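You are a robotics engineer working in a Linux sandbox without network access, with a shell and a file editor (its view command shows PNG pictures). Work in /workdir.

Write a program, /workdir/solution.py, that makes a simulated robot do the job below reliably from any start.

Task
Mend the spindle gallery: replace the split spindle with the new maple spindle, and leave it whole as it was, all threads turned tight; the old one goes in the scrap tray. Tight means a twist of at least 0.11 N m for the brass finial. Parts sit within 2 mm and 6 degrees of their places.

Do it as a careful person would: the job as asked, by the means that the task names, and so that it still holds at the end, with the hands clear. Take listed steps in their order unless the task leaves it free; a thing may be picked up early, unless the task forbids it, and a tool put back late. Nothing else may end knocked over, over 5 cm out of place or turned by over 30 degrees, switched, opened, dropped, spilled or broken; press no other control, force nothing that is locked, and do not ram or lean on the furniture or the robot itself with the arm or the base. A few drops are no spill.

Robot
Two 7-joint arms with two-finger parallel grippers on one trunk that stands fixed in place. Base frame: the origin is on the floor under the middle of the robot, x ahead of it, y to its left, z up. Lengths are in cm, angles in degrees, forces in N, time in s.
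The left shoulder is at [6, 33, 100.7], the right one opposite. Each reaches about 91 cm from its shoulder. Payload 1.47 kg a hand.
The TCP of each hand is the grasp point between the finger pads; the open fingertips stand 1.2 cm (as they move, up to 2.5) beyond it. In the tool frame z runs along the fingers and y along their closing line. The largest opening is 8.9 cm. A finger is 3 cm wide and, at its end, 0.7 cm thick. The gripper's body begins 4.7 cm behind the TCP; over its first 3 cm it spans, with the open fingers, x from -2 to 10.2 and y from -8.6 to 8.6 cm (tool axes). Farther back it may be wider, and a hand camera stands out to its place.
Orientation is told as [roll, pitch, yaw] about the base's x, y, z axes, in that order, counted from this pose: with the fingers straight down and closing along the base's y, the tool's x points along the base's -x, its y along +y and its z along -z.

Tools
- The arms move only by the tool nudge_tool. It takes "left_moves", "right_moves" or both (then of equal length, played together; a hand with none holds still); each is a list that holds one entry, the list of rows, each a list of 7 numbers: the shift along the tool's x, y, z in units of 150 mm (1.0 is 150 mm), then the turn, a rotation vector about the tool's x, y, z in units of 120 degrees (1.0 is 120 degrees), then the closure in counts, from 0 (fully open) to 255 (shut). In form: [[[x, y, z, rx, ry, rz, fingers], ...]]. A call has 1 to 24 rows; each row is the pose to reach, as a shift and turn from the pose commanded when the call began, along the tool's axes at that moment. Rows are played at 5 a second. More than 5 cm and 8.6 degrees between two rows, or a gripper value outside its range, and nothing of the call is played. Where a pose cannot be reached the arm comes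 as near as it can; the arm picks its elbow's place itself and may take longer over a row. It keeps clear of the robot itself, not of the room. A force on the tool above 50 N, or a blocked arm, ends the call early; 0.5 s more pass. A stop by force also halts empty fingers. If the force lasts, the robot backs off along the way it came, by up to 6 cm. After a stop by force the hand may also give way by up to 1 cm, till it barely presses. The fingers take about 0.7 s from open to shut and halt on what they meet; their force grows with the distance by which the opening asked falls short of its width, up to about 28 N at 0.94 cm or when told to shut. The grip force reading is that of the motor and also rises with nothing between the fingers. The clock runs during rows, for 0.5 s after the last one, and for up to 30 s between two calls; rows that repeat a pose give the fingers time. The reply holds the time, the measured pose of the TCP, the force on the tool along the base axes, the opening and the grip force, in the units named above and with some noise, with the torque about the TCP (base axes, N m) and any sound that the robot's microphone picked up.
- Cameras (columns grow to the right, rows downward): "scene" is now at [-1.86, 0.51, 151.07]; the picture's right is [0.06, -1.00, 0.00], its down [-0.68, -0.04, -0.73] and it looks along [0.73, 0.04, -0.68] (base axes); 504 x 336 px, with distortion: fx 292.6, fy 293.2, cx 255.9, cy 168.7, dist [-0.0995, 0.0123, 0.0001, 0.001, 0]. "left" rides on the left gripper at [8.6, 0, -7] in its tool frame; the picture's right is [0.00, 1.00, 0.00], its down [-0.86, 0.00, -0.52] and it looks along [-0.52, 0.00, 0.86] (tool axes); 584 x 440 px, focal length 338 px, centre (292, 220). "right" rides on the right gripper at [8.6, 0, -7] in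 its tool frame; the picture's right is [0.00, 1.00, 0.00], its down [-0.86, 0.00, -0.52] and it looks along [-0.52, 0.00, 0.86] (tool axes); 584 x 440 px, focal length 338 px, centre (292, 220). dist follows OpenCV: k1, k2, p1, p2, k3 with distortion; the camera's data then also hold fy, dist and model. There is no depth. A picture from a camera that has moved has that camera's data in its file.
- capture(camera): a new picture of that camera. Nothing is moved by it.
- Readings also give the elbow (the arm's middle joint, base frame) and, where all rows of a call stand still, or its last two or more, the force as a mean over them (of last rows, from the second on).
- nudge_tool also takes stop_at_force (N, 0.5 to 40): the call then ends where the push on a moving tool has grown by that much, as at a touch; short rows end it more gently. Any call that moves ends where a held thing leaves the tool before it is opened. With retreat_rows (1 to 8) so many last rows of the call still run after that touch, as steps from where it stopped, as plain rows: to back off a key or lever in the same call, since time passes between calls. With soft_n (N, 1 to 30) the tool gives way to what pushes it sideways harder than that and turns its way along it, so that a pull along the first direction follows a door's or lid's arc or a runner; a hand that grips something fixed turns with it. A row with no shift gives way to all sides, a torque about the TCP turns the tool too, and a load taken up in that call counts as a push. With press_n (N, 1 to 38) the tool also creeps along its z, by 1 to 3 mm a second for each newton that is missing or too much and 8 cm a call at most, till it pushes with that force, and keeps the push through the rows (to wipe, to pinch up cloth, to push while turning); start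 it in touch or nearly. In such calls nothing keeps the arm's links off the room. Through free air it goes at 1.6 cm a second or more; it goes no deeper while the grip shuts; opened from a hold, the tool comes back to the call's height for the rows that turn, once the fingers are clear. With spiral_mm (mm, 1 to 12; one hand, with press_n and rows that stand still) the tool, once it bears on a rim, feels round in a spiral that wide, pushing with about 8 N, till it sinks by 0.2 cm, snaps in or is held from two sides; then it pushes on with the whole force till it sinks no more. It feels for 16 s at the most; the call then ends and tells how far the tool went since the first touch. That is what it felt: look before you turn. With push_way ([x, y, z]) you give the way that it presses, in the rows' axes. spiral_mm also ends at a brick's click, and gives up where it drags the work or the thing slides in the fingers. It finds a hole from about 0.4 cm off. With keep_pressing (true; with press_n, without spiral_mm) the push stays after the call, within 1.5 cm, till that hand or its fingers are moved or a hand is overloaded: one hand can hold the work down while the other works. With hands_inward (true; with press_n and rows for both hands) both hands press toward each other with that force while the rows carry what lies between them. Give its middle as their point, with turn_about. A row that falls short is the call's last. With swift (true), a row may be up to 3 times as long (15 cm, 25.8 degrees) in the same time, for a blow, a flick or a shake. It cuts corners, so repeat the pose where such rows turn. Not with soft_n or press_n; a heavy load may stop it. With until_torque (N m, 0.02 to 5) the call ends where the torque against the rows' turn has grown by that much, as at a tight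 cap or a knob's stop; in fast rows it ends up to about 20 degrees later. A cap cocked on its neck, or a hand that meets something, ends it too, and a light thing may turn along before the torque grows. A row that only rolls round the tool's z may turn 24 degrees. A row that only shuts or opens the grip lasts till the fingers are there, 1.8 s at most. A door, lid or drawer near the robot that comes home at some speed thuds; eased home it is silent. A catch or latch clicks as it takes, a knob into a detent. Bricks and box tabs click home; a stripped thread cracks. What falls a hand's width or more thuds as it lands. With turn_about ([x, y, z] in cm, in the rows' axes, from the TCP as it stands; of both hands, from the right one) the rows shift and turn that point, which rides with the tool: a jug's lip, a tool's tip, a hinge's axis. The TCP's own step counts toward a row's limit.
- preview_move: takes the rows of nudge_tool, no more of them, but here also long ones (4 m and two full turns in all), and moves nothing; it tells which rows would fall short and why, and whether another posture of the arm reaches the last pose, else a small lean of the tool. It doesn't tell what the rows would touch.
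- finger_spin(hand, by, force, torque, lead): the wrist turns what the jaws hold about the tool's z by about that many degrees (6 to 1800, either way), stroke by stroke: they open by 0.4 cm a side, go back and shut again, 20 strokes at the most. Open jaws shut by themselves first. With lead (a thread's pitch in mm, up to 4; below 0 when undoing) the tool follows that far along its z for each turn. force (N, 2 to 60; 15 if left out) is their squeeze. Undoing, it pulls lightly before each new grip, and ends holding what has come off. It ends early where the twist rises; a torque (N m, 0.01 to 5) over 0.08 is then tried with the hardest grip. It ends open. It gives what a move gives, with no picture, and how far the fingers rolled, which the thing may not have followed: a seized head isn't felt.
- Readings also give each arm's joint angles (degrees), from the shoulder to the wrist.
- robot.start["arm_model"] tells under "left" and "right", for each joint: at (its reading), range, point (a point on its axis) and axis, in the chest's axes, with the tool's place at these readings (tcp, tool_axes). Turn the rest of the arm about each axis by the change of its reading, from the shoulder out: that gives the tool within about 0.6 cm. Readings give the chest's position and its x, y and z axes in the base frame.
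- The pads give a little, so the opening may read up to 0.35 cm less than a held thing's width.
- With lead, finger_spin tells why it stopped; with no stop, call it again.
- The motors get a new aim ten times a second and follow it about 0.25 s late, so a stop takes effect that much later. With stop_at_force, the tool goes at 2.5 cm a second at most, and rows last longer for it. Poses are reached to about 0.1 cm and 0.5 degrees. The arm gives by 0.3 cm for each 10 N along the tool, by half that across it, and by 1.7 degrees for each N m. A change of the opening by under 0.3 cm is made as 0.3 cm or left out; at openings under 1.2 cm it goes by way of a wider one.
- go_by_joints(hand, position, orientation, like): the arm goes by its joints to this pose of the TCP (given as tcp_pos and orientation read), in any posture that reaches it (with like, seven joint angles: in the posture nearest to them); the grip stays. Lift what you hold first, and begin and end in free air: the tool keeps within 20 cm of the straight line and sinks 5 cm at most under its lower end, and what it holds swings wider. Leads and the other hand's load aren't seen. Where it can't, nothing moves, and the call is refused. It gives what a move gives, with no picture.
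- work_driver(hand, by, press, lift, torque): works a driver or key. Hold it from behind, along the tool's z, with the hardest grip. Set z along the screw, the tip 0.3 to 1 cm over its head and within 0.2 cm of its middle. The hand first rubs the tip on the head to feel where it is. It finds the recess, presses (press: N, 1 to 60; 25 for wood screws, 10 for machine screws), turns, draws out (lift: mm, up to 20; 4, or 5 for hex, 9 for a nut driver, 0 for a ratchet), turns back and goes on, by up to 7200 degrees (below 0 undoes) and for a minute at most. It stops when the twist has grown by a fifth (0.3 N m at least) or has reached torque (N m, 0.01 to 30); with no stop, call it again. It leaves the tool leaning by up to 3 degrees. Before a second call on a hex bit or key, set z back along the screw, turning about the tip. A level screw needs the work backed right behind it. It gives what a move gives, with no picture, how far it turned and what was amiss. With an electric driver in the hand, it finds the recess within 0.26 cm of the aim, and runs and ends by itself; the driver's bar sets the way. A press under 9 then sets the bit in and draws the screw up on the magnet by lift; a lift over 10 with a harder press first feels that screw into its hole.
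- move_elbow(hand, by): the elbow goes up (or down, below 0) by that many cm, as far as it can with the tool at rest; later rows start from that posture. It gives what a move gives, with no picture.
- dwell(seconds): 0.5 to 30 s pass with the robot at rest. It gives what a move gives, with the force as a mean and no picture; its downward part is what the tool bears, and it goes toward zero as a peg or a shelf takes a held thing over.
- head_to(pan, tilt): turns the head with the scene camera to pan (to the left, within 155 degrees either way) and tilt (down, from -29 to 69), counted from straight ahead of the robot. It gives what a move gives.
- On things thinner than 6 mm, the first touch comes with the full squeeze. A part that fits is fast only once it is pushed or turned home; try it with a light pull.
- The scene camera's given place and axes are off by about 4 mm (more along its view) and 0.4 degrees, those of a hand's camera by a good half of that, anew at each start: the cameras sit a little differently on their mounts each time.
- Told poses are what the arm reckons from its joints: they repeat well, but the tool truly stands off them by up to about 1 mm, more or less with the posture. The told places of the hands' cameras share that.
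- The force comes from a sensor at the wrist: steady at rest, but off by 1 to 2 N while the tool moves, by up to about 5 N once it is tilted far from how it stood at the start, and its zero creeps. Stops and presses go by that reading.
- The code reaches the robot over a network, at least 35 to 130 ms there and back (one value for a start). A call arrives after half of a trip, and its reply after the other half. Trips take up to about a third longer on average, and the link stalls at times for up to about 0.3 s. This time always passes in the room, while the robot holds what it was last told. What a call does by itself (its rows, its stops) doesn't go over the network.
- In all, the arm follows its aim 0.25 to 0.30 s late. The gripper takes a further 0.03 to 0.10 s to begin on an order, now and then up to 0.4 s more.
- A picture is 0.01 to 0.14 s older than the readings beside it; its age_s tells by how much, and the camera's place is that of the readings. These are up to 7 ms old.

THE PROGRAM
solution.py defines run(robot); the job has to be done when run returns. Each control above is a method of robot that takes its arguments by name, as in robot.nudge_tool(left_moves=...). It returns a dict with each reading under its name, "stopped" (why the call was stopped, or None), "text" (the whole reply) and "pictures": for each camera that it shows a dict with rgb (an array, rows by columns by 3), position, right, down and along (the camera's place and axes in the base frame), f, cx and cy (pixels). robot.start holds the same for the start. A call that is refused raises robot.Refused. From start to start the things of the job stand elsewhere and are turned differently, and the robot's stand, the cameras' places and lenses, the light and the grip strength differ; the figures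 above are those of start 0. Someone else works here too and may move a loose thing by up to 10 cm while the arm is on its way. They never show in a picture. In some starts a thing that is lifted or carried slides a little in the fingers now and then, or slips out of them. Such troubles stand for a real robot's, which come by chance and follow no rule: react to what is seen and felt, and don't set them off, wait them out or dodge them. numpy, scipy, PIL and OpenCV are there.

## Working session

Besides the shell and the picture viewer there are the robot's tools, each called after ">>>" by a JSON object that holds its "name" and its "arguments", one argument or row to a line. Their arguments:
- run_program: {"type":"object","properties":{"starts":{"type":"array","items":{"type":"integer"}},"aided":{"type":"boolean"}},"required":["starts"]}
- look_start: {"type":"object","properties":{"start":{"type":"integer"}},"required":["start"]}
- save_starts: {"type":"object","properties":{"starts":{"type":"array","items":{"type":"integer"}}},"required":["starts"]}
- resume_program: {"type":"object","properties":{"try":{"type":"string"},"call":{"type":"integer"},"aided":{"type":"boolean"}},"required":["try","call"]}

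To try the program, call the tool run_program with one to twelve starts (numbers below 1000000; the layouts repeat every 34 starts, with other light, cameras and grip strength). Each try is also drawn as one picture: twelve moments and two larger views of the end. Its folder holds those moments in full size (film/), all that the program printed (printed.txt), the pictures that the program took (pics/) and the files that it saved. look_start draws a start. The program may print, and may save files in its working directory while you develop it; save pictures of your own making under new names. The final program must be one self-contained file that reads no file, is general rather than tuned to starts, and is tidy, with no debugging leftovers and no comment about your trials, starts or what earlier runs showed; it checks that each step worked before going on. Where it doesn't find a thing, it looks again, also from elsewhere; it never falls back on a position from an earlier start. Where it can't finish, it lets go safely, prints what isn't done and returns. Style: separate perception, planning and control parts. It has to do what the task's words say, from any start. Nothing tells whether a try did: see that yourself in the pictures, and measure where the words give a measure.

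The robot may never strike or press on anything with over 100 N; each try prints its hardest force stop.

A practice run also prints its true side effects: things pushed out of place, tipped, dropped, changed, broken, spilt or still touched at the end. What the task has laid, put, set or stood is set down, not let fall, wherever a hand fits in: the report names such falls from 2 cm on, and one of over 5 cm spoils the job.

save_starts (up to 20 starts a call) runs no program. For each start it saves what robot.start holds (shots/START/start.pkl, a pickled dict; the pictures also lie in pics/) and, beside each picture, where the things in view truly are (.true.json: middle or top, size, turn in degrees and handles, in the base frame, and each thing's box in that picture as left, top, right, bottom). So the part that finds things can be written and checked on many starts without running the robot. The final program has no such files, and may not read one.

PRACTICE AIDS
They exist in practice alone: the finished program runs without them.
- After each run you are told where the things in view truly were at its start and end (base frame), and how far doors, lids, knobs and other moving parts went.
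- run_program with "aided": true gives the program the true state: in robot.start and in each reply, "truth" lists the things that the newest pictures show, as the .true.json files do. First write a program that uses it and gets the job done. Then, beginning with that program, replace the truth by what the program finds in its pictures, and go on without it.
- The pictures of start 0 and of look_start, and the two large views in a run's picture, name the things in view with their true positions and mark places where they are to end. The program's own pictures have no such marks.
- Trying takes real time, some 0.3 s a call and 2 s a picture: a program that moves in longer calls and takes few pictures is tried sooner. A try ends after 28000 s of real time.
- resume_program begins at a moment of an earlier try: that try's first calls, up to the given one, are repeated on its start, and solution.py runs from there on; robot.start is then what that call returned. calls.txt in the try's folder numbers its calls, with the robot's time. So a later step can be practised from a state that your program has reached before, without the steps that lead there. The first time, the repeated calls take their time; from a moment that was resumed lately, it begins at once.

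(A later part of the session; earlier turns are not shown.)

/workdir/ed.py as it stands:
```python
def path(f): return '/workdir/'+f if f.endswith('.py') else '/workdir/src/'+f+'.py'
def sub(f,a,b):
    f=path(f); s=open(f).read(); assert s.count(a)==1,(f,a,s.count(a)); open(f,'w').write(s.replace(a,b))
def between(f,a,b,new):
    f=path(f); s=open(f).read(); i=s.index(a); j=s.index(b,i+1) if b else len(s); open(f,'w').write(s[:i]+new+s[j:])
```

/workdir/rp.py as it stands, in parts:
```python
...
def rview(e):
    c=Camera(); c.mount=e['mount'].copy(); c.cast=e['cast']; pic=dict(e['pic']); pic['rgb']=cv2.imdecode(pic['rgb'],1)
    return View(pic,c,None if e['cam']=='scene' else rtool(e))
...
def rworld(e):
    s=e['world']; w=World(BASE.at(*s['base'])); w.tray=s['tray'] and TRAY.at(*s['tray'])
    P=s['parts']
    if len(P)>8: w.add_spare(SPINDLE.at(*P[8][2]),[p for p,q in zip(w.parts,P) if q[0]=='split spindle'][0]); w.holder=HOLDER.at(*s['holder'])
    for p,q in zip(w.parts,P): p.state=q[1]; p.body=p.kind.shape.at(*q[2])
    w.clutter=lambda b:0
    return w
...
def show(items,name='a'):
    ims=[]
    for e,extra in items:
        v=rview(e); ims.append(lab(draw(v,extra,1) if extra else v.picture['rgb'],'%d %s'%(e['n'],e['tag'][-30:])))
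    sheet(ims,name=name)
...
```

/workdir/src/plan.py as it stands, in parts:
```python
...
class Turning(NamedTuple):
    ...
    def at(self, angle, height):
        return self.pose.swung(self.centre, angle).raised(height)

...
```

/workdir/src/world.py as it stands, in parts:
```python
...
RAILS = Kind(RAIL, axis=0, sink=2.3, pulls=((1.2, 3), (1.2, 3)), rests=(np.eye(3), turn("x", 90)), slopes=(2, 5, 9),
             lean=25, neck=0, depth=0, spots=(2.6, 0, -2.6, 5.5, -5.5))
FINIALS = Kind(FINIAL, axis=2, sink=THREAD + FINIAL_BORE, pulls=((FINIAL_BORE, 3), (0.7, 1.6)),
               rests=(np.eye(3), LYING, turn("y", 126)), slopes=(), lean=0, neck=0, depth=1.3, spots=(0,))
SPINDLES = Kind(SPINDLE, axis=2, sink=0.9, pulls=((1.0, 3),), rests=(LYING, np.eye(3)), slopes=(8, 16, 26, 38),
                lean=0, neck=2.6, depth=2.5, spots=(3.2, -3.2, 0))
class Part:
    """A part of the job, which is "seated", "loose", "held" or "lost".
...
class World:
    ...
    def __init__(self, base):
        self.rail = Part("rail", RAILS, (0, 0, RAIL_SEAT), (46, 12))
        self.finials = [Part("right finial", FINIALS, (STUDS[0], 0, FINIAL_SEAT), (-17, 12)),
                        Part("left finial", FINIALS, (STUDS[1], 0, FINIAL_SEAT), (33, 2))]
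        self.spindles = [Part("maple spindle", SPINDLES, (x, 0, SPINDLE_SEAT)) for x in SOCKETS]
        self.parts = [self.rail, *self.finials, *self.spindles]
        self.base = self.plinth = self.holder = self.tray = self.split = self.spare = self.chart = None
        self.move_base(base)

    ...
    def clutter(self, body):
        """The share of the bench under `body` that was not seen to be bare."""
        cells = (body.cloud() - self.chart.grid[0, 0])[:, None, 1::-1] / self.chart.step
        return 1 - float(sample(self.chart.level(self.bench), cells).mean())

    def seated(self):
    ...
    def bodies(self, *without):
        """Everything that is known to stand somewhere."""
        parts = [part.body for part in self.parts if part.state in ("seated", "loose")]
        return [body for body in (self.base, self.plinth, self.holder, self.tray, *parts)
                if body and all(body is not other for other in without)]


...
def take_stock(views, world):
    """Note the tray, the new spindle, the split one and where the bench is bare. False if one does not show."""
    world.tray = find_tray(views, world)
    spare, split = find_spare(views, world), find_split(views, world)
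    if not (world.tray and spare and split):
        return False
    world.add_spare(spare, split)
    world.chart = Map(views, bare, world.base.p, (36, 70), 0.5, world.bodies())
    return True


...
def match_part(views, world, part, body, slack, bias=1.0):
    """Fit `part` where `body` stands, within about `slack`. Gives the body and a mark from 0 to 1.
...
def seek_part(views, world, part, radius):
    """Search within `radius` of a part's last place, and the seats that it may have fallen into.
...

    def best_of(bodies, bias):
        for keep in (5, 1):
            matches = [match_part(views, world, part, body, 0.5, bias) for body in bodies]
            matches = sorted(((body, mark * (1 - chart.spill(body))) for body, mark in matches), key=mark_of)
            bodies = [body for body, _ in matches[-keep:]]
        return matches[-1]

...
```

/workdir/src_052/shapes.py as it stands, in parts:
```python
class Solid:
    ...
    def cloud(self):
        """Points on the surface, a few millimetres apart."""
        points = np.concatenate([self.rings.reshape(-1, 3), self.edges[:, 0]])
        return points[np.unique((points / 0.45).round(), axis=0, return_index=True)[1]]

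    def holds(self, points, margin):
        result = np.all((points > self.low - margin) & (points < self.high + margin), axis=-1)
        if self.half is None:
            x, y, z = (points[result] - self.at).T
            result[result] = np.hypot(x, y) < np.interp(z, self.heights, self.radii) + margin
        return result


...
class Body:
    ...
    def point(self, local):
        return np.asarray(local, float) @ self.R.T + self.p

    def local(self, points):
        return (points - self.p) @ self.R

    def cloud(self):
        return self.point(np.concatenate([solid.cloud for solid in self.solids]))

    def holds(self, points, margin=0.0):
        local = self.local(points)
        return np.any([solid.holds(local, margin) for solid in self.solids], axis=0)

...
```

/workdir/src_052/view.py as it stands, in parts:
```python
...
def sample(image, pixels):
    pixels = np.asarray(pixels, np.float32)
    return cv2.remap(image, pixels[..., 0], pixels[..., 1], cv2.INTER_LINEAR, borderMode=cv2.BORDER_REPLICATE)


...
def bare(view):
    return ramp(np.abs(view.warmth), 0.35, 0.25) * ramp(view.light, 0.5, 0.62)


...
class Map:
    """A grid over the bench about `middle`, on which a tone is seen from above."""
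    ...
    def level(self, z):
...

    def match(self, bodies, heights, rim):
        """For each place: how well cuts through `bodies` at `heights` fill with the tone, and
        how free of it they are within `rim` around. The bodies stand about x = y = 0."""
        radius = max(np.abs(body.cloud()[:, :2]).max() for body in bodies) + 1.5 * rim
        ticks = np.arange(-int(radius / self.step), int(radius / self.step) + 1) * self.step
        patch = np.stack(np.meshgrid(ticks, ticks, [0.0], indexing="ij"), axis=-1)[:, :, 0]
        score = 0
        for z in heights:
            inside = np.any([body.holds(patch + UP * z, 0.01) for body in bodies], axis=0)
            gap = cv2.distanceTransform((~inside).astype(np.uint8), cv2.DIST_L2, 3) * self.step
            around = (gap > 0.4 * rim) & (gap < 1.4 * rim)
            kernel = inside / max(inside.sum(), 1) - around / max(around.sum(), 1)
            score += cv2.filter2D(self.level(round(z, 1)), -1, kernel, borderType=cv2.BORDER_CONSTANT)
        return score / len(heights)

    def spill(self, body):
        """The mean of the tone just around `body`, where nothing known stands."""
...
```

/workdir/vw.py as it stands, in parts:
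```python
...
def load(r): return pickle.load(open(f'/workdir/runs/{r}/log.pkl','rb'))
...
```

>>> {"name": "run_program", "arguments": {
  "starts": [238,239,240,230],
  "aided": true
}}

```text
start 238: the program ran to its end; ended at 884 s after 543 calls; force stops 0; side effects: none; picture: runs/054_start238/film.png
truly, at the start (base frame, cm): maple spindle middle [70.0, 19.5, 86.1], turned -90.0 degrees; new maple spindle middle [67.0, 34.5, 85.1], turned -90.0 degrees; maple spindle middle [70.0, 11.0, 86.1], turned -90.0 degrees; maple spindle middle [70.0, 6.7, 86.1], turned -90.0 degrees; maple spindle middle [70.0, 2.5, 86.1], turned -90.0 degrees; gallery rail middle [70.0, 11.0, 90.3], turned -90.0 degrees; brass finial middle [70.0, 23.8, 92.7], turned -90.0 degrees; brass finial middle [70.0, -1.8, 92.7], turned -90.0 degrees; split spindle middle [70.0, 15.2, 86.1], turned -90.0 degrees; scrap tray top [67.0, -13.5, 80.4], turned -90.0 degrees
truly, at the end (base frame, cm): maple spindle middle [69.9, 19.6, 86.1], turned -90.0 degrees; new maple spindle middle [67.0, 34.5, 85.1], turned -90.0 degrees; maple spindle middle [69.9, 11.1, 86.1], turned -90.0 degrees; maple spindle middle [69.9, 6.9, 86.1], turned -90.0 degrees; maple spindle middle [69.9, 2.6, 86.1], turned -90.0 degrees; gallery rail middle [57.9, 51.1, 80.7], turned 90.0 degrees; brass finial middle [67.9, 44.2, 81.7], turned -104.0 degrees; brass finial middle [57.9, -6.0, 81.7], turned 106.0 degrees; split spindle middle [69.9, 15.3, 86.1], turned -90.0 degrees; scrap tray top [67.0, -13.5, 80.4], turned -90.0 degrees
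The gallery is mended, its finials are tight and the split spindle lies in the tray.

start 239: the program ran to its end; ended at 695 s after 472 calls; force stops 0; side effects: none; picture: runs/054_start239/film.png
truly, at the start (base frame, cm): maple spindle middle [65.0, 4.5, 86.1], turned -90.0 degrees; new maple spindle middle [62.0, 19.5, 85.1], turned -90.0 degrees; maple spindle middle [65.0, -4.0, 86.1], turned -90.0 degrees; maple spindle middle [65.0, -8.3, 86.1], turned -90.0 degrees; maple spindle middle [65.0, -12.5, 86.1], turned -90.0 degrees; gallery rail middle [65.0, -4.0, 90.3], turned -90.0 degrees; brass finial middle [65.0, 8.8, 92.7], turned -90.0 degrees; brass finial middle [65.0, -16.8, 92.7], turned -90.0 degrees; split spindle middle [65.0, 0.2, 86.1], turned -90.0 degrees; scrap tray top [62.0, -28.5, 80.4], turned -90.0 degrees; gallery base middle [65.0, -4.0, 86.3], turned -90.0 degrees
truly, at the end (base frame, cm): maple spindle middle [64.9, 4.4, 86.1], turned -90.0 degrees; new maple spindle middle [62.0, 19.5, 85.1], turned -90.0 degrees; maple spindle middle [65.0, -4.0, 86.1], turned -89.0 degrees; maple spindle middle [65.0, -8.3, 86.1], turned -90.0 degrees; maple spindle middle [65.0, -12.5, 86.1], turned -90.0 degrees; gallery rail middle [53.0, 36.1, 80.7], turned 90.0 degrees; brass finial middle [63.0, 29.0, 81.7], turned 150.0 degrees; brass finial middle [53.0, -21.1, 81.7], turned 46.0 degrees; split spindle middle [65.0, 0.2, 86.1], turned -89.0 degrees; scrap tray top [62.0, -28.5, 80.4], turned -90.0 degrees; scrap tray middle [62.0, -28.5, 81.2], turned -90.0 degrees; lid middle [80.5, -30.5, 99.3], turned -110.0 degrees; end rail middle [60.5, 78.5, 87.4], turned 90.0 degrees
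The gallery is mended, its finials are tight and the split spindle lies in the tray.

start 240: the program ran to its end; ended at 924 s after 607 calls; force stops 0; side effects: none; picture: runs/054_start240/film.png
truly, at the start (base frame, cm): maple spindle middle [55.0, 19.5, 86.1], turned -90.0 degrees; new maple spindle middle [52.0, 34.5, 85.1], turned -90.0 degrees; maple spindle middle [55.0, 11.0, 86.1], turned -90.0 degrees; maple spindle middle [55.0, 6.7, 86.1], turned -90.0 degrees; maple spindle middle [55.0, 2.5, 86.1], turned -90.0 degrees; gallery rail middle [55.0, 11.0, 90.3], turned -90.0 degrees; brass finial middle [55.0, 23.8, 92.7], turned -90.0 degrees; brass finial middle [55.0, -1.8, 92.7], turned -90.0 degrees; split spindle middle [55.0, 15.2, 86.1], turned -90.0 degrees; scrap tray top [52.0, -13.5, 80.4], turned -90.0 degrees; scrap tray middle [52.0, -13.5, 81.2], turned -90.0 degrees; gallery base middle [55.0, 11.0, 86.3], turned -90.0 degrees; lid middle [70.5, -15.5, 99.3], turned -110.0 degrees; honey dye bottle middle [70.5, -15.5, 89.9], turned -110.0 degrees; sanding block middle [68.5, 21.0, 81.5], turned -82.0 degrees
truly, at the end (base frame, cm): maple spindle middle [54.9, 19.4, 86.1], turned -90.0 degrees; new maple spindle middle [52.0, 34.5, 85.1], turned -90.0 degrees; maple spindle middle [55.0, 10.9, 86.1], turned -90.0 degrees; maple spindle middle [55.0, 6.7, 86.1], turned -90.0 degrees; maple spindle middle [55.0, 2.4, 86.1], turned -90.0 degrees; gallery rail middle [54.9, 10.9, 90.3], turned -90.0 degrees; brass finial middle [52.9, 43.9, 81.7], turned -104.0 degrees; brass finial middle [43.0, -6.1, 81.7], turned -90.0 degrees; split spindle middle [55.0, 15.2, 86.1], turned -90.0 degrees;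 scrap tray top [52.0, -13.5, 80.4], turned -90.0 degrees; lid middle [70.5, -15.5, 99.3], turned -110.0 degrees; dyed maple slat middle [69.4, 65.2, 82.8], turned -95.0 degrees; scrap tray middle [52.0, -13.5, 81.2], turned -90.0 degrees
The gallery is mended, its finials are tight and the split spindle lies in the tray.

start 230: the program ran to its end; ended at 981 s after 587 calls; force stops 0; side effects: none; picture: runs/054_start230/film.png
truly, at the start (base frame, cm): maple spindle middle [70.0, 24.5, 86.1], turned -90.0 degrees; new maple spindle middle [67.0, 39.5, 85.1], turned -90.0 degrees; maple spindle middle [70.0, 16.0, 86.1], turned -90.0 degrees; maple spindle middle [70.0, 11.7, 86.1], turned -90.0 degrees; maple spindle middle [70.0, 7.5, 86.1], turned -90.0 degrees; gallery rail middle [70.0, 16.0, 90.3], turned -90.0 degrees; brass finial middle [70.0, 28.8, 92.7], turned -90.0 degrees; brass finial middle [70.0, 3.2, 92.7], turned -90.0 degrees; split spindle middle [70.0, 20.2, 86.1], turned -90.0 degrees; scrap tray top [67.0, -8.5, 80.4], turned -90.0 degrees; scrap tray middle [67.0, -8.5, 81.2], turned -90.0 degrees
truly, at the end (base frame, cm): maple spindle middle [69.9, 24.6, 86.1], turned -90.0 degrees; new maple spindle middle [67.0, 39.5, 85.1], turned -90.0 degrees; maple spindle middle [69.9, 16.0, 86.1], turned -90.0 degrees; maple spindle middle [70.0, 11.8, 86.1], turned -90.0 degrees; maple spindle middle [70.0, 7.5, 86.1], turned -90.0 degrees; gallery rail middle [58.0, 56.1, 80.7], turned 90.0 degrees; brass finial middle [67.9, 48.9, 81.7], turned -107.0 degrees; brass finial middle [58.0, -1.1, 81.7], turned 74.0 degrees; split spindle middle [69.9, 20.3, 86.1], turned -90.0 degrees; scrap tray top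 [67.0, -8.5, 80.4], turned -90.0 degrees
The gallery is mended, its finials are tight and the split spindle lies in the tray.
```

```bash
cd /workdir; for s in 238 239 240 230; do echo == $s; grep -E "trial|FLIP|TIP|TRUE|MISHAP|RECOVERED|DROP|DRAG|SOUND|STOP|PREVIEW|grasp rail" runs/054_start$s/trace.txt | cut -c1-130; done
```

```text
== 238
 271  446 BRING trial 0
 271  446 grasp rail Turned ('left', '[69.87  8.77 92.58] y90 l25.0', np.float64(4.6))
 356  560 TRUE (array([14.9, 11.9,  0.8]), 0, 90.0)
 356  560 MISHAP FAILED the rail is not to be found
 357  591 BRING trial 1
 357  591 grasp rail Turned ('left', '[57.98 23.82 82.96] y90 l25.0', np.float64(4.6))
 442  693 TRUE (array([ 2. , 11.9,  0.8]), 0, 90.0)
 442  693 MISHAP FAILED the rail is not to be found
 443  720 BRING trial 2
 443  720 grasp rail Turned ('left', '[57.96 10.69 83.01] y90 l25.0', np.float64(4.6))
 528  836 TRUE (array([40. , 11.9,  0.8]), 0, 90.0)
 539  878 TIP [0.   1.   0.08] None
 539  878 grasp rail Seat None
 539  878 grasp rail Bench None
 539  878 grasp rail Bench None
 539  878 DRAG rail [ 51.01 -12.71   1.83] None
 539  878 grasp rail Seat None
 539  878 grasp rail Bench None
 539  878 grasp rail Bench None
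 539  878 MISHAP FAILED the rail cannot be taken where it lies
== 239
 224  336 BRING trial 0
 224  336 grasp rail Turned ('left', '[64.85 -6.45 92.69] y90 l25.0', np.float64(4.6))
 308  450 TRUE (array([15. , 11.9,  0.8]), 0, 90.0)
 308  450 MISHAP FAILED the rail is not to be found
 309  481 BRING trial 1
 309  481 grasp rail Turned ('right', '[52.96 13.55 83.09] y270 l25.0', np.float64(4.6))
 395  580 TRUE (array([ 1.9, 11.8,  0.8]), 0, 90.0)
 395  580 MISHAP FAILED the rail is not to be found
 396  607 BRING trial 2
 396  607 grasp rail Turned ('left', '[53.08 -4.5  82.99] y90 l25.0', np.float64(4.6))
 461  680 TRUE (array([40. , 12. ,  0.7]), 0, 90.0)
 468  690 TIP [0.05 1.   0.  ] None
 468  690 grasp rail Seat None
 468  690 grasp rail Bench None
 468  690 grasp rail Bench None
 468  690 DRAG rail [ 50.61 -13.38   2.57] None
 468  690 grasp rail Seat None
 468  690 grasp rail Bench None
 468  690 grasp rail Bench None
 468  690 MISHAP FAILED the rail cannot be taken where it lies
== 240
 217  336 BRING trial 0
 217  336 grasp rail Turned ('left', '[54.92  8.43 92.65] y90 l25.0', np.float64(4.6))
 297  449 TRUE (array([14.8, 11.9,  0.7]), 0, 90.0)
 297  449 MISHAP FAILED the rail is not to be found
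 298  480 BRING trial 1
 298  480 grasp rail Turned ('left', '[42.99 23.35 83.03] y90 l25.0', np.float64(4.6))
 380  578 TRUE (array([ 2.1, 11.9,  0.7]), 0, 91.0)
 380  578 MISHAP FAILED the rail is not to be found
 381  605 BRING trial 2
 381  605 grasp rail Turned ('left', '[43.05 10.42 83.05] y90 l25.0', np.float64(4.6))
 461  714 TRUE (array([40. , 12.1,  0.7]), 0, 91.0)
 469  755 TIP [ 0.   -0.99  0.16] ('left', '[70.83 53.14 85.07] y181 l0.0')
 489  785 TRUE (array([40. , 12.1,  0.7]), 0, 91.0)
 489  785 grasp rail Seat ('left', '[42.68 48.48 83.03] y91 l25.0', np.float64(4.6))
 604  918 RECOVERED
== 230
 280  468 BRING trial 0
 280  468 grasp rail Turned ('left', '[69.9  13.63 92.6 ] y90 l25.0', np.float64(4.6))
 364  587 TRUE (array([15.1, 12. ,  0.8]), 0, 90.0)
 364  587 MISHAP FAILED the rail is not to be found
 365  618 BRING trial 1
 365  618 grasp rail Turned ('left', '[57.93 28.74 83.01] y90 l25.0', np.float64(4.6))
 449  724 TRUE (array([ 2.1, 11.9,  0.8]), 0, 90.0)
 449  724 MISHAP FAILED the rail is not to be found
 450  752 BRING trial 2
 450  752 grasp rail Turned ('left', '[57.91 15.51 82.98] y90 l25.0', np.float64(4.6))
 480  793 STOP stopped in row 8 (left hand): the held thing left the tool; the commanded pose is now the 
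 480  793 MISHAP rail stopped in row 8 (left hand): the held thing left the tool [57.83 28.55 86.82] y90 l25.1 0.0
 491  806 TRUE (array([10. , 12.3,  0.8]), 0, 89.0)
 491  806 grasp rail Turned ('left', '[57.55 23.73 83.1 ] y89 l25.0', np.float64(4.6))
 572  932 TRUE (array([40.2, 11.8,  0.8]), 0, 90.0)
 583  976 TIP [-0.01  0.99 -0.16] None
 583  976 grasp rail Seat None
 583  976 grasp rail Bench None
 583  976 grasp rail Bench None
 583  976 DRAG rail [ 42.12 -13.02   2.3 ] None
 583  976 grasp rail Seat None
 583  976 grasp rail Bench None
 583  976 grasp rail Bench None
 583  976 MISHAP FAILED the rail cannot be taken where it lies
```

```bash
cd /workdir; cat > /tmp/e.py <<'E'
from ed import *
sub('src/view.py','''    def match(self, bodies, heights, rim):''','''    def under(self, body, z):
        """The mean of the tone at the height `z` where `body` stands."""
        cells = (body.cloud() - self.grid[0, 0])[:, None, 1::-1] / self.step
        return float(sample(self.level(z), cells).mean())

    def match(self, bodies, heights, rim):''')
sub('src/world.py','''        cells = (body.cloud() - self.chart.grid[0, 0])[:, None, 1::-1] / self.chart.step
        return 1 - float(sample(self.chart.level(self.bench), cells).mean())
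''','''        return 1 - self.charts[bare].under(body, self.bench)

    def lookalike(self, body, tone):
        """How much of `tone` was seen from the start where `body` stands, on things that are no parts."""
        return self.charts[tone].under(body, round(body.p[2]))
''')
sub('src/world.py',"self.split = self.spare = self.chart = None","self.split = self.spare = self.charts = None")
sub('src/world.py','''    world.chart = Map(views, bare, world.base.p, (36, 70), 0.5, world.bodies())
''','''    world.charts = {tone: Map(views, tone, world.base.p, (36, 70), 0.5, world.bodies())
                    for tone in (bare, golden, dark_brown)}
''')
sub('src/world.py','''"""Note the tray, the new spindle, the split one and where the bench is bare. False if one does not show."""''','''"""Note the tray, the new spindle, the split one and what else the bench holds. False if one does not show."""''')
sub('src/world.py','''    def best_of(bodies, bias):
        for keep in (5, 1):
            matches = [match_part(views, world, part, body, 0.5, bias) for body in bodies]
            matches = sorted(((body, mark * (1 - chart.spill(body))) for body, mark in matches), key=mark_of)
''','''    def rated(guess, bias):
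        body, mark = match_part(views, world, part, guess, 0.5, bias)
        return body, mark * (1 - max(chart.spill(body), world.lookalike(body, part.tone)))

    def best_of(guesses, bias):
        for keep in (5, 1):
            matches = sorted((rated(guess, bias) for guess in guesses), key=mark_of)
''')
sub('src/world.py','''            bodies = [body for body, _ in matches[-keep:]]''','''            guesses = [body for body, _ in matches[-keep:]]''')
E
PYTHONPATH=.:$PYTHONPATH python3 /tmp/e.py; ./build.sh; grep -h "seek" runs/054_start2{38,39,40,30}/trace.txt | cut -c1-70 | awk '{print $5,$7,$8,$9,$10}' | tr '\n' ';'
cat > t_false.py <<'E'
from rp import *
import multiprocessing as mp
def charts(L,w):
    sv=[e for e in L if 'survey' in e['tag'] and e['cam']!='scene']; w0=rworld([e for e in L if 'survey' not in e['tag']][0])
    vs=[rview(x) for x in sv]
    for v,x in zip(vs,sv): v.camera.mount[:]=[y for y in L if y['cam']==x['cam']][-1]['mount']
    w.charts={t:Map(vs,t,w0.base.p,(36,70),0.5,w0.bodies()) for t in (bare,golden,dark_brown)}
def job(a):
    r,name=a; L=load(r); idx=[i for i,e in enumerate(L) if 'find' in e['tag']]
    run=[idx[0]]
    for i in idx[1:]:
        if i!=run[-1]+1: break
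        run.append(i)
    es=[L[i] for i in run]; w=rworld(es[-1]); charts(L,w); vs=[rview(e) for e in es]
    k={'rail':RAILS,'finial':FINIALS}.get(name,SPINDLES); p=Part(name,k,(0,0,40)); p.state='lost'; p.body=k.shape.at(w.base.point((10,0,0)))
    if name=='split': p.tone=dark_brown
    b,m=seek_part(vs,w,p,60); la=w.lookalike; w.lookalike=lambda *a:0; b0,m0=seek_part(vs,w,p,60)
    return r,name,len(vs),'before %.2f'%m0,w.base.local(b0.p).round(),'now %.2f'%m,w.base.local(b.p).round()
if __name__=='__main__':
    with mp.Pool(8) as P:
        for x in P.map(job,list(product(['054_start238','054_start239','054_start240','054_start230'],['rail','finial','spindle','split']))): print(*x)
E
time python3 t_false.py
```

```text
1961 solution.py
14 0.13 [-0.02 0.3 10.3;24 0.13 [-0.18 0.5 11.47];60 0.18 [ 42.1 -19.83;14 0.28 [ 38.58 -13.14;14 0.11 [-0.11 0.43 10.29];24 0.13 [-0.37 0.43 12.61];60 0.18 [ 42.03 -19.78;14 0.10 [-0.16 0.43 10.31];14 0.34 [-0.11 0.11 11.45];24 0.14 [ 0.25 0.56;60 0.34 [ 42.14 -13.1;14 0.31 [ 50.98 -12.88;14 0.26 [ 0.41 -11.97;24 0.13 [ 0.42 0.69;60 0.38 [ 42.1 -12.89;14 0.28 [ 38.31 -13.05;14 0.16 [ 0.06 0.13;24 0.22 [ 0.05 0.12;60 0.21 [ 42.11 -19.72;14 0.07 [-0.03 -0.04 10.33];14 0.80 [ 50.61 -13.38;14 0.31 [ 0.21 -11.3;24 0.26 [-0.25 0.05 10.32];60 0.34 [ 42.03 -13.3;14 0.27 [-0.1 0.03 10.34];14 0.07 [ 0.02 0.07;24 0.13 [-0.45 0.41 12.65];60 0.33 [ 41.32 -13.29;14 0.11 [-0.28 0.31 10.32];14 0.34 [-0.05 0.02 10.3;24 0.30 [ 55.83 -13.;60 0.35 [ 42.1 -13.34;14 0.35 [ 42.1 -13.32;14 0.85 [40.07 12.06 0.68];14 0.29 [ 0.81 -11.51;24 0.13 [-0.05 0.35 10.3;60 0.32 [ 42.11 -13.17;14 0.25 [ 0.02 -0.07;14 0.17 [17.76 -9.51 3.59];24 0.14 [ 0.34 0.5;60 0.27 [ 0.14 0.01;14 0.27 [ 0.14 0.01;14 0.82 [10.12 12.36 0.79];14 0.39 [ 38.09 -12.64;24 0.31 [ 55.92 -13.22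;60 0.30 [ 61.78 -13.24;14 0.36 [ 42.15 -13.19;054_start238 rail 9 before 0.18 [ 42. -20.   1.] now 0.18 [ 42. -20.   1.]
054_start238 finial 9 before 0.18 [ 39. -13.   1.] now 0.18 [ 39. -13.   1.]
054_start238 spindle 9 before 0.17 [ 32. -21.   2.] now 0.17 [ 32. -21.   2.]
054_start238 split 9 before 0.47 [ 11. -11.   1.] now 0.23 [ 11. -10.   2.]
054_start239 rail 9 before 0.37 [ 42. -13.   3.] now 0.31 [ 46. -13.   3.]
054_start239 finial 9 before 0.21 [ 38. -13.   1.] now 0.19 [ 38. -13.   1.]
054_start239 spindle 9 before 0.67 [23.  3.  5.] now 0.67 [23.  3.  5.]
054_start239 split 9 before 0.46 [ 11. -11.   1.] now 0.20 [  8. -11.   1.]
054_start240 rail 9 before 0.34 [ 42. -13.   2.] now 0.24 [ 42. -13.   2.]
054_start240 finial 9 before 0.18 [ 29. -14.   1.] now 0.16 [ 29. -14.   1.]
054_start240 spindle 9 before 0.17 [ 32. -13.   1.] now 0.13 [ 28. -19.   4.]
054_start240 split 9 before 0.47 [  8. -11.   1.] now 0.25 [ 11. -11.   2.]
054_start230 rail 9 before 0.32 [ 42. -13.   2.] now 0.23 [ 42. -13.   2.]
054_start230 finial 9 before 0.22 [ 29. -13.   1.] now 0.19 [ 29. -13.   1.]
054_start230 spindle 9 before 0.18 [ 32. -21.   2.] now 0.18 [ 32. -21.   2.]
054_start230 split 9 before 0.48 [  8. -11.   1.] now 0.19 [  8. -11.   1.]
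real	5m15.795s
user	10m21.647s
sys	0m3.744s
```

```bash
cd /workdir; ls; wc -l src/*.py; cat build.sh; diff -r src src_052 | head -200
```

```text
__pycache__
an.py
banked_037.py
banked_052.py
body.py
build.sh
cal.pkl
dev.py
e1.py
ed.py
kin.py
lib.py
mont.py
pics
rp.py
runs
sh.py
shots
solution.py
src
src_037
src_046
src_052
start0
t1.py
t_base.py
t_cal.py
t_cal2.py
t_cal3.py
t_drop.py
t_false.py
t_fh.py
t_flip.py
t_free.py
t_hold.py
t_plan.py
t_prof.py
t_reseek.py
t_seek.py
t_slide.py
t_stock.py
truth.py
vw.py
z.py
   235 src/aided.py
   277 src/control.py
    31 src/exp.py
    88 src/geometry.py
    35 src/hem.py
    31 src/inject.py
   436 src/job.py
   101 src/log.py
    28 src/loop.py
    49 src/parts.py
   455 src/plan.py
    20 src/pull.py
    13 src/res.py
    91 src/shapes.py
    50 src/tip.py
    18 src/twist.py
   251 src/view.py
   314 src/world.py
  2523 total
#!/bin/bash
# build.sh [extra ...]: the program, with development files appended
cd /workdir/src
cat geometry.py shapes.py parts.py view.py world.py plan.py control.py job.py > ../solution.py
for f in "$@"; do cat $f.py >> ../solution.py; done
cd ..; python3 -m py_compile solution.py && wc -l solution.py
diff -r src/plan.py src_052/plan.py
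321c321,323
<         return [seat, seat.at(seat.p, seat.R @ turn("x", 180))] if self.part.kind is SPINDLES else [seat]
---
>         if self.turning:
>             return [seat]
>         return [seat, seat.at(seat.p, seat.R @ turn("z" if self.part.kind is RAILS else "x", 180))]
338,339c340,341
<     """On the bench, the way round that the part has in the gallery."""
<     return Bench(world, part, [np.eye(3)], part.parking)
---
>     """On the bench, the way up that the part has in the gallery."""
>     return Bench(world, part, [np.eye(3), turn("z", 180)] if part.kind is RAILS else [np.eye(3)], part.parking)
diff -r src/tip.py src_052/tip.py
22,23d21
<     class Turned(Bench):
<         def reached(g): return False
27,30c25,29
<             s.bring(rail, lambda w, p: Turned(w, p, [turn('z', 180)], ((15, 12), (0, 12), (40, 12))[k])); s.find(rail)
<             if k == 2: s.bring(rail, Seat)
<             else: s.bring(rail, parking)
<             tr('RECOVERED'); s.find(rail) if k < 2 else None
---
>             s.bring(rail, front)
>             s.flip(rail, *plan_flip(w, rail)); tr('FLIPPED'); s.find(rail)
>             if k == 1: s.bring(rail, lambda w, p: stopovers(w, p)[1])
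>             if k == 2: roll_drop(s, rail, rng.uniform(2, 14), rng.uniform(8, 12)); tr('DROP')
>             s.bring(rail, parking); tr('RECOVERED')
Only in src: twist.py
diff -r src/view.py src_052/view.py
213,217d212
<     def under(self, body, z):
<         """The mean of the tone at the height `z` where `body` stands."""
<         cells = (body.cloud() - self.grid[0, 0])[:, None, 1::-1] / self.step
<         return float(sample(self.level(z), cells).mean())
< 
diff -r src/world.py src_052/world.py
53c53
<         self.base = self.plinth = self.holder = self.tray = self.split = self.spare = self.charts = None
---
>         self.base = self.plinth = self.holder = self.tray = self.split = self.spare = self.chart = None
78,82c78,79
<         return 1 - self.charts[bare].under(body, self.bench)
< 
<     def lookalike(self, body, tone):
<         """How much of `tone` was seen from the start where `body` stands, on things that are no parts."""
<         return self.charts[tone].under(body, round(body.p[2]))
---
>         cells = (body.cloud() - self.chart.grid[0, 0])[:, None, 1::-1] / self.chart.step
>         return 1 - float(sample(self.chart.level(self.bench), cells).mean())
174c171
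<     """Note the tray, the new spindle, the split one and what else the bench holds. False if one does not show."""
---
>     """Note the tray, the new spindle, the split one and where the bench is bare. False if one does not show."""
180,181c177
<     world.charts = {tone: Map(views, tone, world.base.p, (36, 70), 0.5, world.bodies())
<                     for tone in (bare, golden, dark_brown)}
---
>     world.chart = Map(views, bare, world.base.p, (36, 70), 0.5, world.bodies())
269,273c265
<     def rated(guess, bias):
<         body, mark = match_part(views, world, part, guess, 0.5, bias)
<         return body, mark * (1 - max(chart.spill(body), world.lookalike(body, part.tone)))
< 
<     def best_of(guesses, bias):
---
>     def best_of(bodies, bias):
275,276c267,269
<             matches = sorted((rated(guess, bias) for guess in guesses), key=mark_of)
<             guesses = [body for body, _ in matches[-keep:]]
---
>             matches = [match_part(views, world, part, body, 0.5, bias) for body in bodies]
>             matches = sorted(((body, mark * (1 - chart.spill(body))) for body, mark in matches), key=mark_of)
>             bodies = [body for body, _ in matches[-keep:]]
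284,287c277
<     if kind is RAILS:       # its ends look alike, so it is taken to have turned as little as may be
<         way = 0 if body.R[:, 0] @ part.body.R[:, 0] > 0 else 180
<         body = right_way_up(views, body.at(body.p, body.R @ turn("z", way)), world.bodies())
<     return body, mark
---
>     return right_way_up(views, body, world.bodies()) if kind is RAILS else body, mark
```

```bash
cd /workdir; cat src/job.py
```

```text
# --------------------------------------------------------------------------------------
# The job
# --------------------------------------------------------------------------------------

TRIES = 18
TIGHT = 0.12            # the twist that a finial has to stand, a little over what is asked
THREAD_ANGLE = 360 * THREAD / PITCH
SEARCH_OFFSETS = [np.zeros(3), np.zeros(3)] + [turn("z", 135 * k) @ [0.13 + 0.01 * k, 0, 0] for k in range(8)]


class Job(Arms):

    def steps(self):
        return [("find the gallery, the new spindle and the tray", self.survey),
                ("take off the finials and the rail", self.take_apart),
                ("lay the split spindle in the tray", self.scrap),
                ("set in the new spindle", self.fill_row),
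                ("put the rail back", self.cap),
                ("screw both finials on tight", self.fasten),
                ("check the whole", self.inspect)]

    # Finding things

    def survey(self):
        for hand in self.hands.values():
            hand.unfold(home(hand.side))
        world = self.world = World(self.spot_gallery())
        views = self.study("left", world.finials[1])
        views += [self.look_at(world.base.point((*world.rail.parking, 0))), *self.study("right", world.finials[0])]
        spots = [(0, 16), (-26, 10), (26, 10), (0, -4), (-26, -4), (26, -4)]
        while not take_stock(views, world):
            if not spots:
                raise Trouble("the tray, the new spindle or the split one is not to be seen")
            views.append(self.look_at(world.base.point((*spots.pop(0), 0))))

    def spot_gallery(self):
        """The gallery's base as the head sees it, or failing that a hand."""
        def views():
            for direction in (None, (0, 45), (25, 45), (-25, 45)):
                yield self.look_from_head(direction)
            for side, hand in self.hands.items():
                self.hand = hand
                hand.line(lookout(side, np.array([52, SHOULDERS[side][1] / 3, BENCH_HEIGHT + 8])))
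                view = self.look()
                hand.line(home(side))
                yield view

        for view in views():
            base = find_gallery([view], (62, 0), (32, 55), range(0, 180, 6))
            if base:
                return base
        raise Trouble("the gallery is not to be seen")

    def study(self, side, finial):
        """Look at one end of the gallery with one hand, and learn how its camera sits. Gives the views."""
        world, overviews = self.world, []
        for y in (9, 4, 14):
            overviews.append(self.look_at(world.base.point((finial.seat.p[0], y, 0)), side))
            yaws = bearing(world.base.R[:, 0]) + np.arange(-4, 5, 2)
            world.move_base(find_gallery(overviews[-1:], world.base.p, (20, 25), yaws) or world.base)
            views, above = list(overviews), finial.body.p + UP * 5.8
            for angle in (90, 0, -90):
                self.travel(within_reach(side, Pose(above, free_yaw(side, above) + angle)))
                views.append(self.look())
            if calibrate(views, world, self.cameras[side]):
                return views
        raise Trouble(f"the {side} hand's camera does not make out the gallery")

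    def find(self, part):
        """Look for a lost part: first about where it was last, then all over the bench."""
        world, views = self.world, []
        x, y, _ = world.base.local(part.body.p)
        for radius, least, spots in ((14, 0.55, [(x - 7, max(y, 8) - 2), (x + 7, max(y, 8) + 6)]),
                                     (24, 0.55, [(x - 10, -2), (x + 10, -2)]),
                                     (60, 0.5, [(-24, 12), (0, 14), (30, 12), (30, -8), (-24, -8)]),
                                     (14, 0.3, [])):
            views += [self.look_at(world.base.point((*spot, 0))) for spot in spots]
            if any(view.sees(world.tray.cloud(), []).all() for view in views):
                world.tray = find_tray(views, world) or world.tray
            body, mark = seek_part(views, world, part, radius)
            if mark > least:
                part.body, part.state = body, "loose"
                return
        raise Trouble(f"the {part.name} is not to be found")

    def sight(self, part, views):
        """Check that a part is about where it should be, and note just where, unless it is hidden."""
        if not in_sight(views, self.world, part):
            return
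        body, mark = match_part(views, self.world, part, part.body, 0.4)
        if mark < 0.35:
            part.state = "lost"
            raise Mishap(f"the {part.name} is not where it was")
        if part.state == "loose":
            part.body = body

    def sight_tray(self, view):
        """Look for the tray anew if it does not show under the load."""
        world, before = self.world, self.world.tray
        if share([view], before, steel_blue, [self.hold.riding(self.hand.tool)]) < 0.7:
            world.tray = find_tray([self.look_at(before.p)], world) or before
            if np.linalg.norm(world.tray.p - before.p) > 1:
                raise Mishap("the tray has been moved")

    # Moving parts

    def bring(self, part, goal_for):
        """Bring a part to its goal, whatever has to be found, set down or taken anew on the way."""
        world, failed, failures = self.world, [], 0
        for attempt in range(TRIES):
            try:
                if part.state == "lost":
                    self.find(part)
                goal = goal_for(world, part)
                goals = [goal, *stopovers(world, part)]
                if part.state != "held":
                    if goal.reached():
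                        if isinstance(goal, Seat):
                            world.seat(part)
                        return
                    self.fetch(part, goals, failed, may_drag=attempt < TRIES / 2)
                if self.load and self.put(goals if failures < 2 else goals[1:]) is goal and isinstance(goal, Bench):
                    return
                failures = 0
            except Mishap as mishap:
                self.note(part, mishap)
                failures = failures + 1 if self.holding() else 0
                self.back_off()
        raise Trouble(f"the {part.name} could not be brought to its place")

    def fetch(self, part, goals, failed, may_drag):
        """Get a part into a hand, or only into the open if it is hemmed in. A grasp that fails is added to `failed`."""
        world, grasp = self.world, None
        if part.kind is FINIALS and on_stud(world, part):
            return self.unscrew(part)
        if part.kind is RAILS and part.body.R[2, 2] < 0.5 and self.turn_up(part):
            return None
        if part.state == "loose":
            grasp = choose_grasp(world, goals, self.hand.side, failed, ROOMY)
            way_out = may_drag and not grasp and plan_drag(world, part)
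            if way_out:
                return self.drag(part, *way_out)
        grasp = grasp or choose_grasp(world, goals, self.hand.side, failed, NARROW)
        if not grasp:
            raise Trouble(f"the {part.name} cannot be taken where it lies")
        try:
            self.take(part, grasp)
        except Mishap as mishap:
            failed += [grasp] * (2 if isinstance(mishap, Blocked) else 1)
            raise

    def note(self, part, mishap):
        print(f"With the {part.name}: {mishap}. Trying again.")

    def back_off(self):
        for _ in range(3):
            try:
                return self.recover()
            except Mishap:
                continue
        raise Trouble("the hand does not come free")

    def drag(self, part, side, first, last):
        """Lower the shut fingers onto a part or just beside it, and take it along in a level stroke."""
        hand = self.use(side)
        hand.shut()
        self.travel(first.raised(3))
        part.state = "lost"
        hand.line(first.raised(0.6), stop_at_force=5)
        hand.creep(-1.2, 3, hand.wrench())
        hand.line(last.at_height(hand.pose.p[2]), 0.5)
        hand.line(hand.pose.raised(3))
        part.body = part.body.at(part.body.p + last.p - first.p)

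    def turn_up(self, rail):
        """Turn the rail, which has fallen over, the right way up. False where it has no room for that."""
        world, body = self.world, rail.body
        if body.R[2, 2] > -0.5:
            views = [self.look_at(body.p + body.R[:, 2] * aside) for aside in (-14, 14)]
            rail.body = right_way_up(views, body, world.bodies(body))
            act, plan = self.drag, plan_tip(world, rail)
        else:
            act, plan = self.flip, plan_flip(world, rail)
        if plan:
            act(rail, *plan)
        return bool(plan)

    def flip(self, rail, grasp, way, hold):
        """Swing the rail over by one end. It turns on between the pads once its other end bears on the bench."""
        hand = self.use(grasp.side)
        self.take(rail, grasp)
        hand.line(way[0], 2.0)
        hand.play(way[:-1])
        self.hold = hold
        hand.line(way[-1])
        self.lower()
        self.let_go(grasp.opening, "lost")

    def approach(self, part, grasp):
        """Bring the open fingers about a part, looking at it on the way. Gives how it will be held."""
        planned, hand = part.body, self.use(grasp.side)

        def aim():
            if part.state == "seated":
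                see_base(self.look(), self.world)
            else:
                self.sight(part, [self.look()])
            return following(grasp.pose, part.kind, planned, part.body)

        hand.open(grasp.opening)
        self.travel(grasp.pose.raised(rise_over(part.body, grasp.pose)))
        pose = aim()
        hand.line(pose.at_height(hand.pose.p[2]))
        try:
            hand.settle(pose, stop_at_force=5)
        except Mishap:
            part.state = "lost"
            raise
        if part.state == "loose":
            hand.settle(aim())
        return pinched(planned, part.kind, grasp.pose)

    def take(self, part, grasp):
        hold = self.approach(part, grasp)
        zero = self.hand.wrench()
        self.pinch(part, hold)
        if not self.draw_off(zero):
            raise Mishap("it sticks")
        self.hand.line(self.hand.pose.raised(HEADROOM - 0.1), 1.0)

    def put(self, goals):
        """Bring the load to the first of `goals` that it can come to as it is held. Gives that goal."""
        self.check_hold()
        room = Room(self.world)
        for goal in goals + last_resorts(self.world, self.load, self.hold):
            placement = goal.placement(room, self.hand.side, self.hold)
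            if placement:
                (self.insert if isinstance(goal, Seat) else self.set_down)(goal, *placement)
                return goal
        raise Trouble(f"there is no place for the {self.load.name}")

    def hover(self, target, grasp, height):
        """Bring the load to `height` over `target`. Gives the pose in which it would be there."""
        pose = pose_for(self.hold, self.load.kind, target, grasp.pose.yaw)
        if abs(pose.lean - grasp.pose.lean) > 10:
            raise Mishap("it has turned in the fingers")
        self.travel(pose.raised(height))
        return pose

    def set_down(self, goal, target, grasp):
        part = self.load
        self.hover(target, grasp, HEADROOM + 0.5)
        view = self.check_hold()
        if isinstance(goal, Tray):
            self.sight_tray(view)
        self.hover(target, grasp, HEADROOM)
        self.lower()
        if part.kind is SPINDLES:       # it may fall flat and roll
            self.let_go(grasp.opening, "lost")
        else:
            self.let_go(grasp.opening, "loose")
            part.body = target.at(np.r_[part.body.p[:2], target.p[2]])
            self.sight(part, [self.look()])

    def insert(self, goal, target, grasp):
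        """Feel the load into its seat, a little to another side each time that it does not go in."""
        hand, part, world = self.hand, self.load, self.world
        for offset in SEARCH_OFFSETS:
            if part.kind is SPINDLES:       # it stands out better against the bench than against the gallery
                self.travel(in_front(world, grasp.pose.raised(goal.sink + HEADROOM)))
                self.check_hold()
            self.hover(target, grasp, goal.sink + HEADROOM)
            view = self.look() if part.kind is SPINDLES else self.check_hold()
            see_base(view, world, [self.hold.riding(hand.tool)])
            seat = max(goal.targets, key=lambda seat: (seat.R * target.R).sum())
            pose = pose_for(self.hold, part.kind, seat, grasp.pose.yaw).shifted(offset)
            hand.settle(pose.raised(goal.sink + 0.8))
            zero = hand.wrench()
            hand.feel_down(goal.sink + 1.3, 2.5)
            above = hand.pose.p[2] - pose.p[2]
            if part.kind is FINIALS and above < goal.sink + 0.2 and self.thread_takes(zero):
                return self.screw_down(part, goal.turning)
            if part.kind is not FINIALS and above < 0.3:
                self.let_go(grasp.opening, "seated")
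                world.seat(part)
                return self.sight(part, [self.look()])
            if not self.draw_off(zero):
                raise Mishap("it sticks")
        raise Mishap("it does not go in")

    # Turning finials

    def regrip(self, turning, angle, height):
        """Open the fingers, swing them round the finial to `angle` and shut them again."""
        hand = self.hand
        hand.open(3.7)
        now = hand.pose.yaw - turning.pose.yaw
        if not np.allclose(hand.pose.p, turning.at(now, height).p, atol=0.12):
            hand.line(turning.at(now, height))
        hand.play(turning.arc(now, angle, height, height))
        hand.shut()
        if abs(hand.width - thickness(FINIAL)) > 0.3:
            raise Mishap("the fingers did not close on it")

    def unscrew(self, finial):
        """Turn a finial off its stud; a light pull tells when it is free."""
        turning = plan_turning(self.world, finial)
        height = float(np.clip(finial.body.p[2] - turning.centre[2], 0, THREAD))
        turned = 0 if finial.state == "seated" else THREAD_ANGLE
        finial.body = finial.body.at(turning.centre + UP * height, np.eye(3))
        hold = self.approach(finial, Grasp(turning.side, turning.at(0, height), 4.3))
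        hand, half = self.hand, turning.span / 2
        turning = turning.about(finial.body.p)
        finial.state, finial.tight = "lost", False
        for _ in range(int((THREAD_ANGLE + 900) / turning.span)):
            turned += turning.span
            hand.open(3.7)
            zero = hand.wrench() if turned >= THREAD_ANGLE else None
            self.regrip(turning, -half, height)
            risen = min(height + turning.span * PITCH / 360, THREAD + 0.05)
            hand.play(turning.arc(-half, half, height, risen))
            height = risen
            if turned >= THREAD_ANGLE:
                self.take_over(finial, hold)
                if self.draw_off(zero):
                    return hand.line(hand.pose.raised(HEADROOM - 0.7))
                self.load, self.hold, finial.state = None, None, "lost"
        raise Trouble(f"the {finial.name} does not come off")

    def thread_takes(self, zero):
        """Give the held finial a first turn on its stud, and try it with a light pull."""
        hand = self.hand
        first = Turning(hand.side, self.hold.riding(hand.pose).p, hand.pose, 90)
        hand.play(first.arc(0, -90, 0, -0.03))
        return not self.draw_off(zero)

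    def screw_down(self, finial, turning):
        """Turn a finial down to the rail, tighten it as hard as the pads can and check the twist."""
        hand, half = self.hand, turning.span / 2
        turning = turning.about(self.hold.riding(hand.pose).p)
        finial.body, finial.state = finial.seat.riding(self.world.base), "lost"
        self.load = self.hold = None
        for turned in np.arange(90, THREAD_ANGLE + 900, turning.span):
            high, low = np.maximum(THREAD - (turned + np.array([0, turning.span])) * PITCH / 360, 0)
            self.regrip(turning, half, high)
            if not hand.play(turning.arc(half, -half, high, low), **({"until_torque": 0.07} if low < 0.12 else {})):
                break
        for count in range(10):
            self.regrip(turning, 45, 0)
            if not hand.play(turning.arc(45, -45, 0, 0, 4), **({"until_torque": TIGHT} if count >= 4 else {})):
                finial.tight = True
                break
        hand.open(4.3)
        hand.line(turning.at(hand.pose.yaw - turning.pose.yaw, 0))
        hand.play(turning.arc(hand.pose.yaw - turning.pose.yaw, 0, 0, 0))
        hand.line(turning.at(0, 4.4), 1.5)
        self.world.seat(finial)
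        self.sight(finial, [self.look()])
        if not finial.tight:
            raise Mishap("it does not come tight")

    # Checks

    def check(self, parts, views):
        """Mark those of `parts` as lost that do not show in their places."""
        for part in parts:
            try:
                self.sight(part, views)
            except Mishap as mishap:
                self.note(part, mishap)

    def take_apart(self):
        for part in (*self.world.finials, self.world.rail):
            self.bring(part, parking)

    def scrap(self):
        self.bring(self.world.split, Tray)

    def fill_row(self):
        """Set in the new spindle, and any other that is no longer in its socket."""
        world = self.world
        self.bring(world.spare, Seat)
        self.check(world.spindles, [self.look_at(world.base.point((0, 11, 0)))])
        for spindle in world.spindles:
            self.bring(spindle, Seat)

    def cap(self):
        self.bring(self.world.rail, Seat)

    def fasten(self):
        for finial in self.world.finials[::-1]:
            self.bring(finial, Seat)

    def inspect(self):
        world = self.world
        views = [self.look_at(world.base.point((x, 12, 0))) for x in STUDS]
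        self.check(world.parts, views)
        self.bring(world.split, Tray)
        for part in world.parts:
            if part.state == "lost":
                self.find(part)
                if not Seat(world, part).reached():
                    raise Trouble(f"the {part.name} is not in its place")

    def stand_down(self):
        """Set down what is still held, and take the hands clear."""
        try:
            if self.load:
                self.back_off()
            if self.load:
                self.put(stopovers(self.world, self.load))
        except (Trouble, Mishap, self.robot.Refused):
            if self.load:
                self.lower()
                self.let_go(self.hand.width + 1.0, "lost")
        if self.world:
            self.travel(home(self.hand.side))


def run(robot):
    job = Job(robot)
    steps = job.steps()
    try:
        while steps:
            steps[0][1]()
            steps.pop(0)
    except (Trouble, Mishap, robot.Refused) as trouble:
        print(f"Stopped: {trouble}. Not done: {'; '.join(name for name, _ in steps)}.")
    else:
        print("The gallery is mended, its finials are tight and the split spindle lies in the tray.")
    try:
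        job.stand_down()
    except (Trouble, Mishap, robot.Refused) as trouble:
        print(f"The hand could not be taken back: {trouble}.")
```

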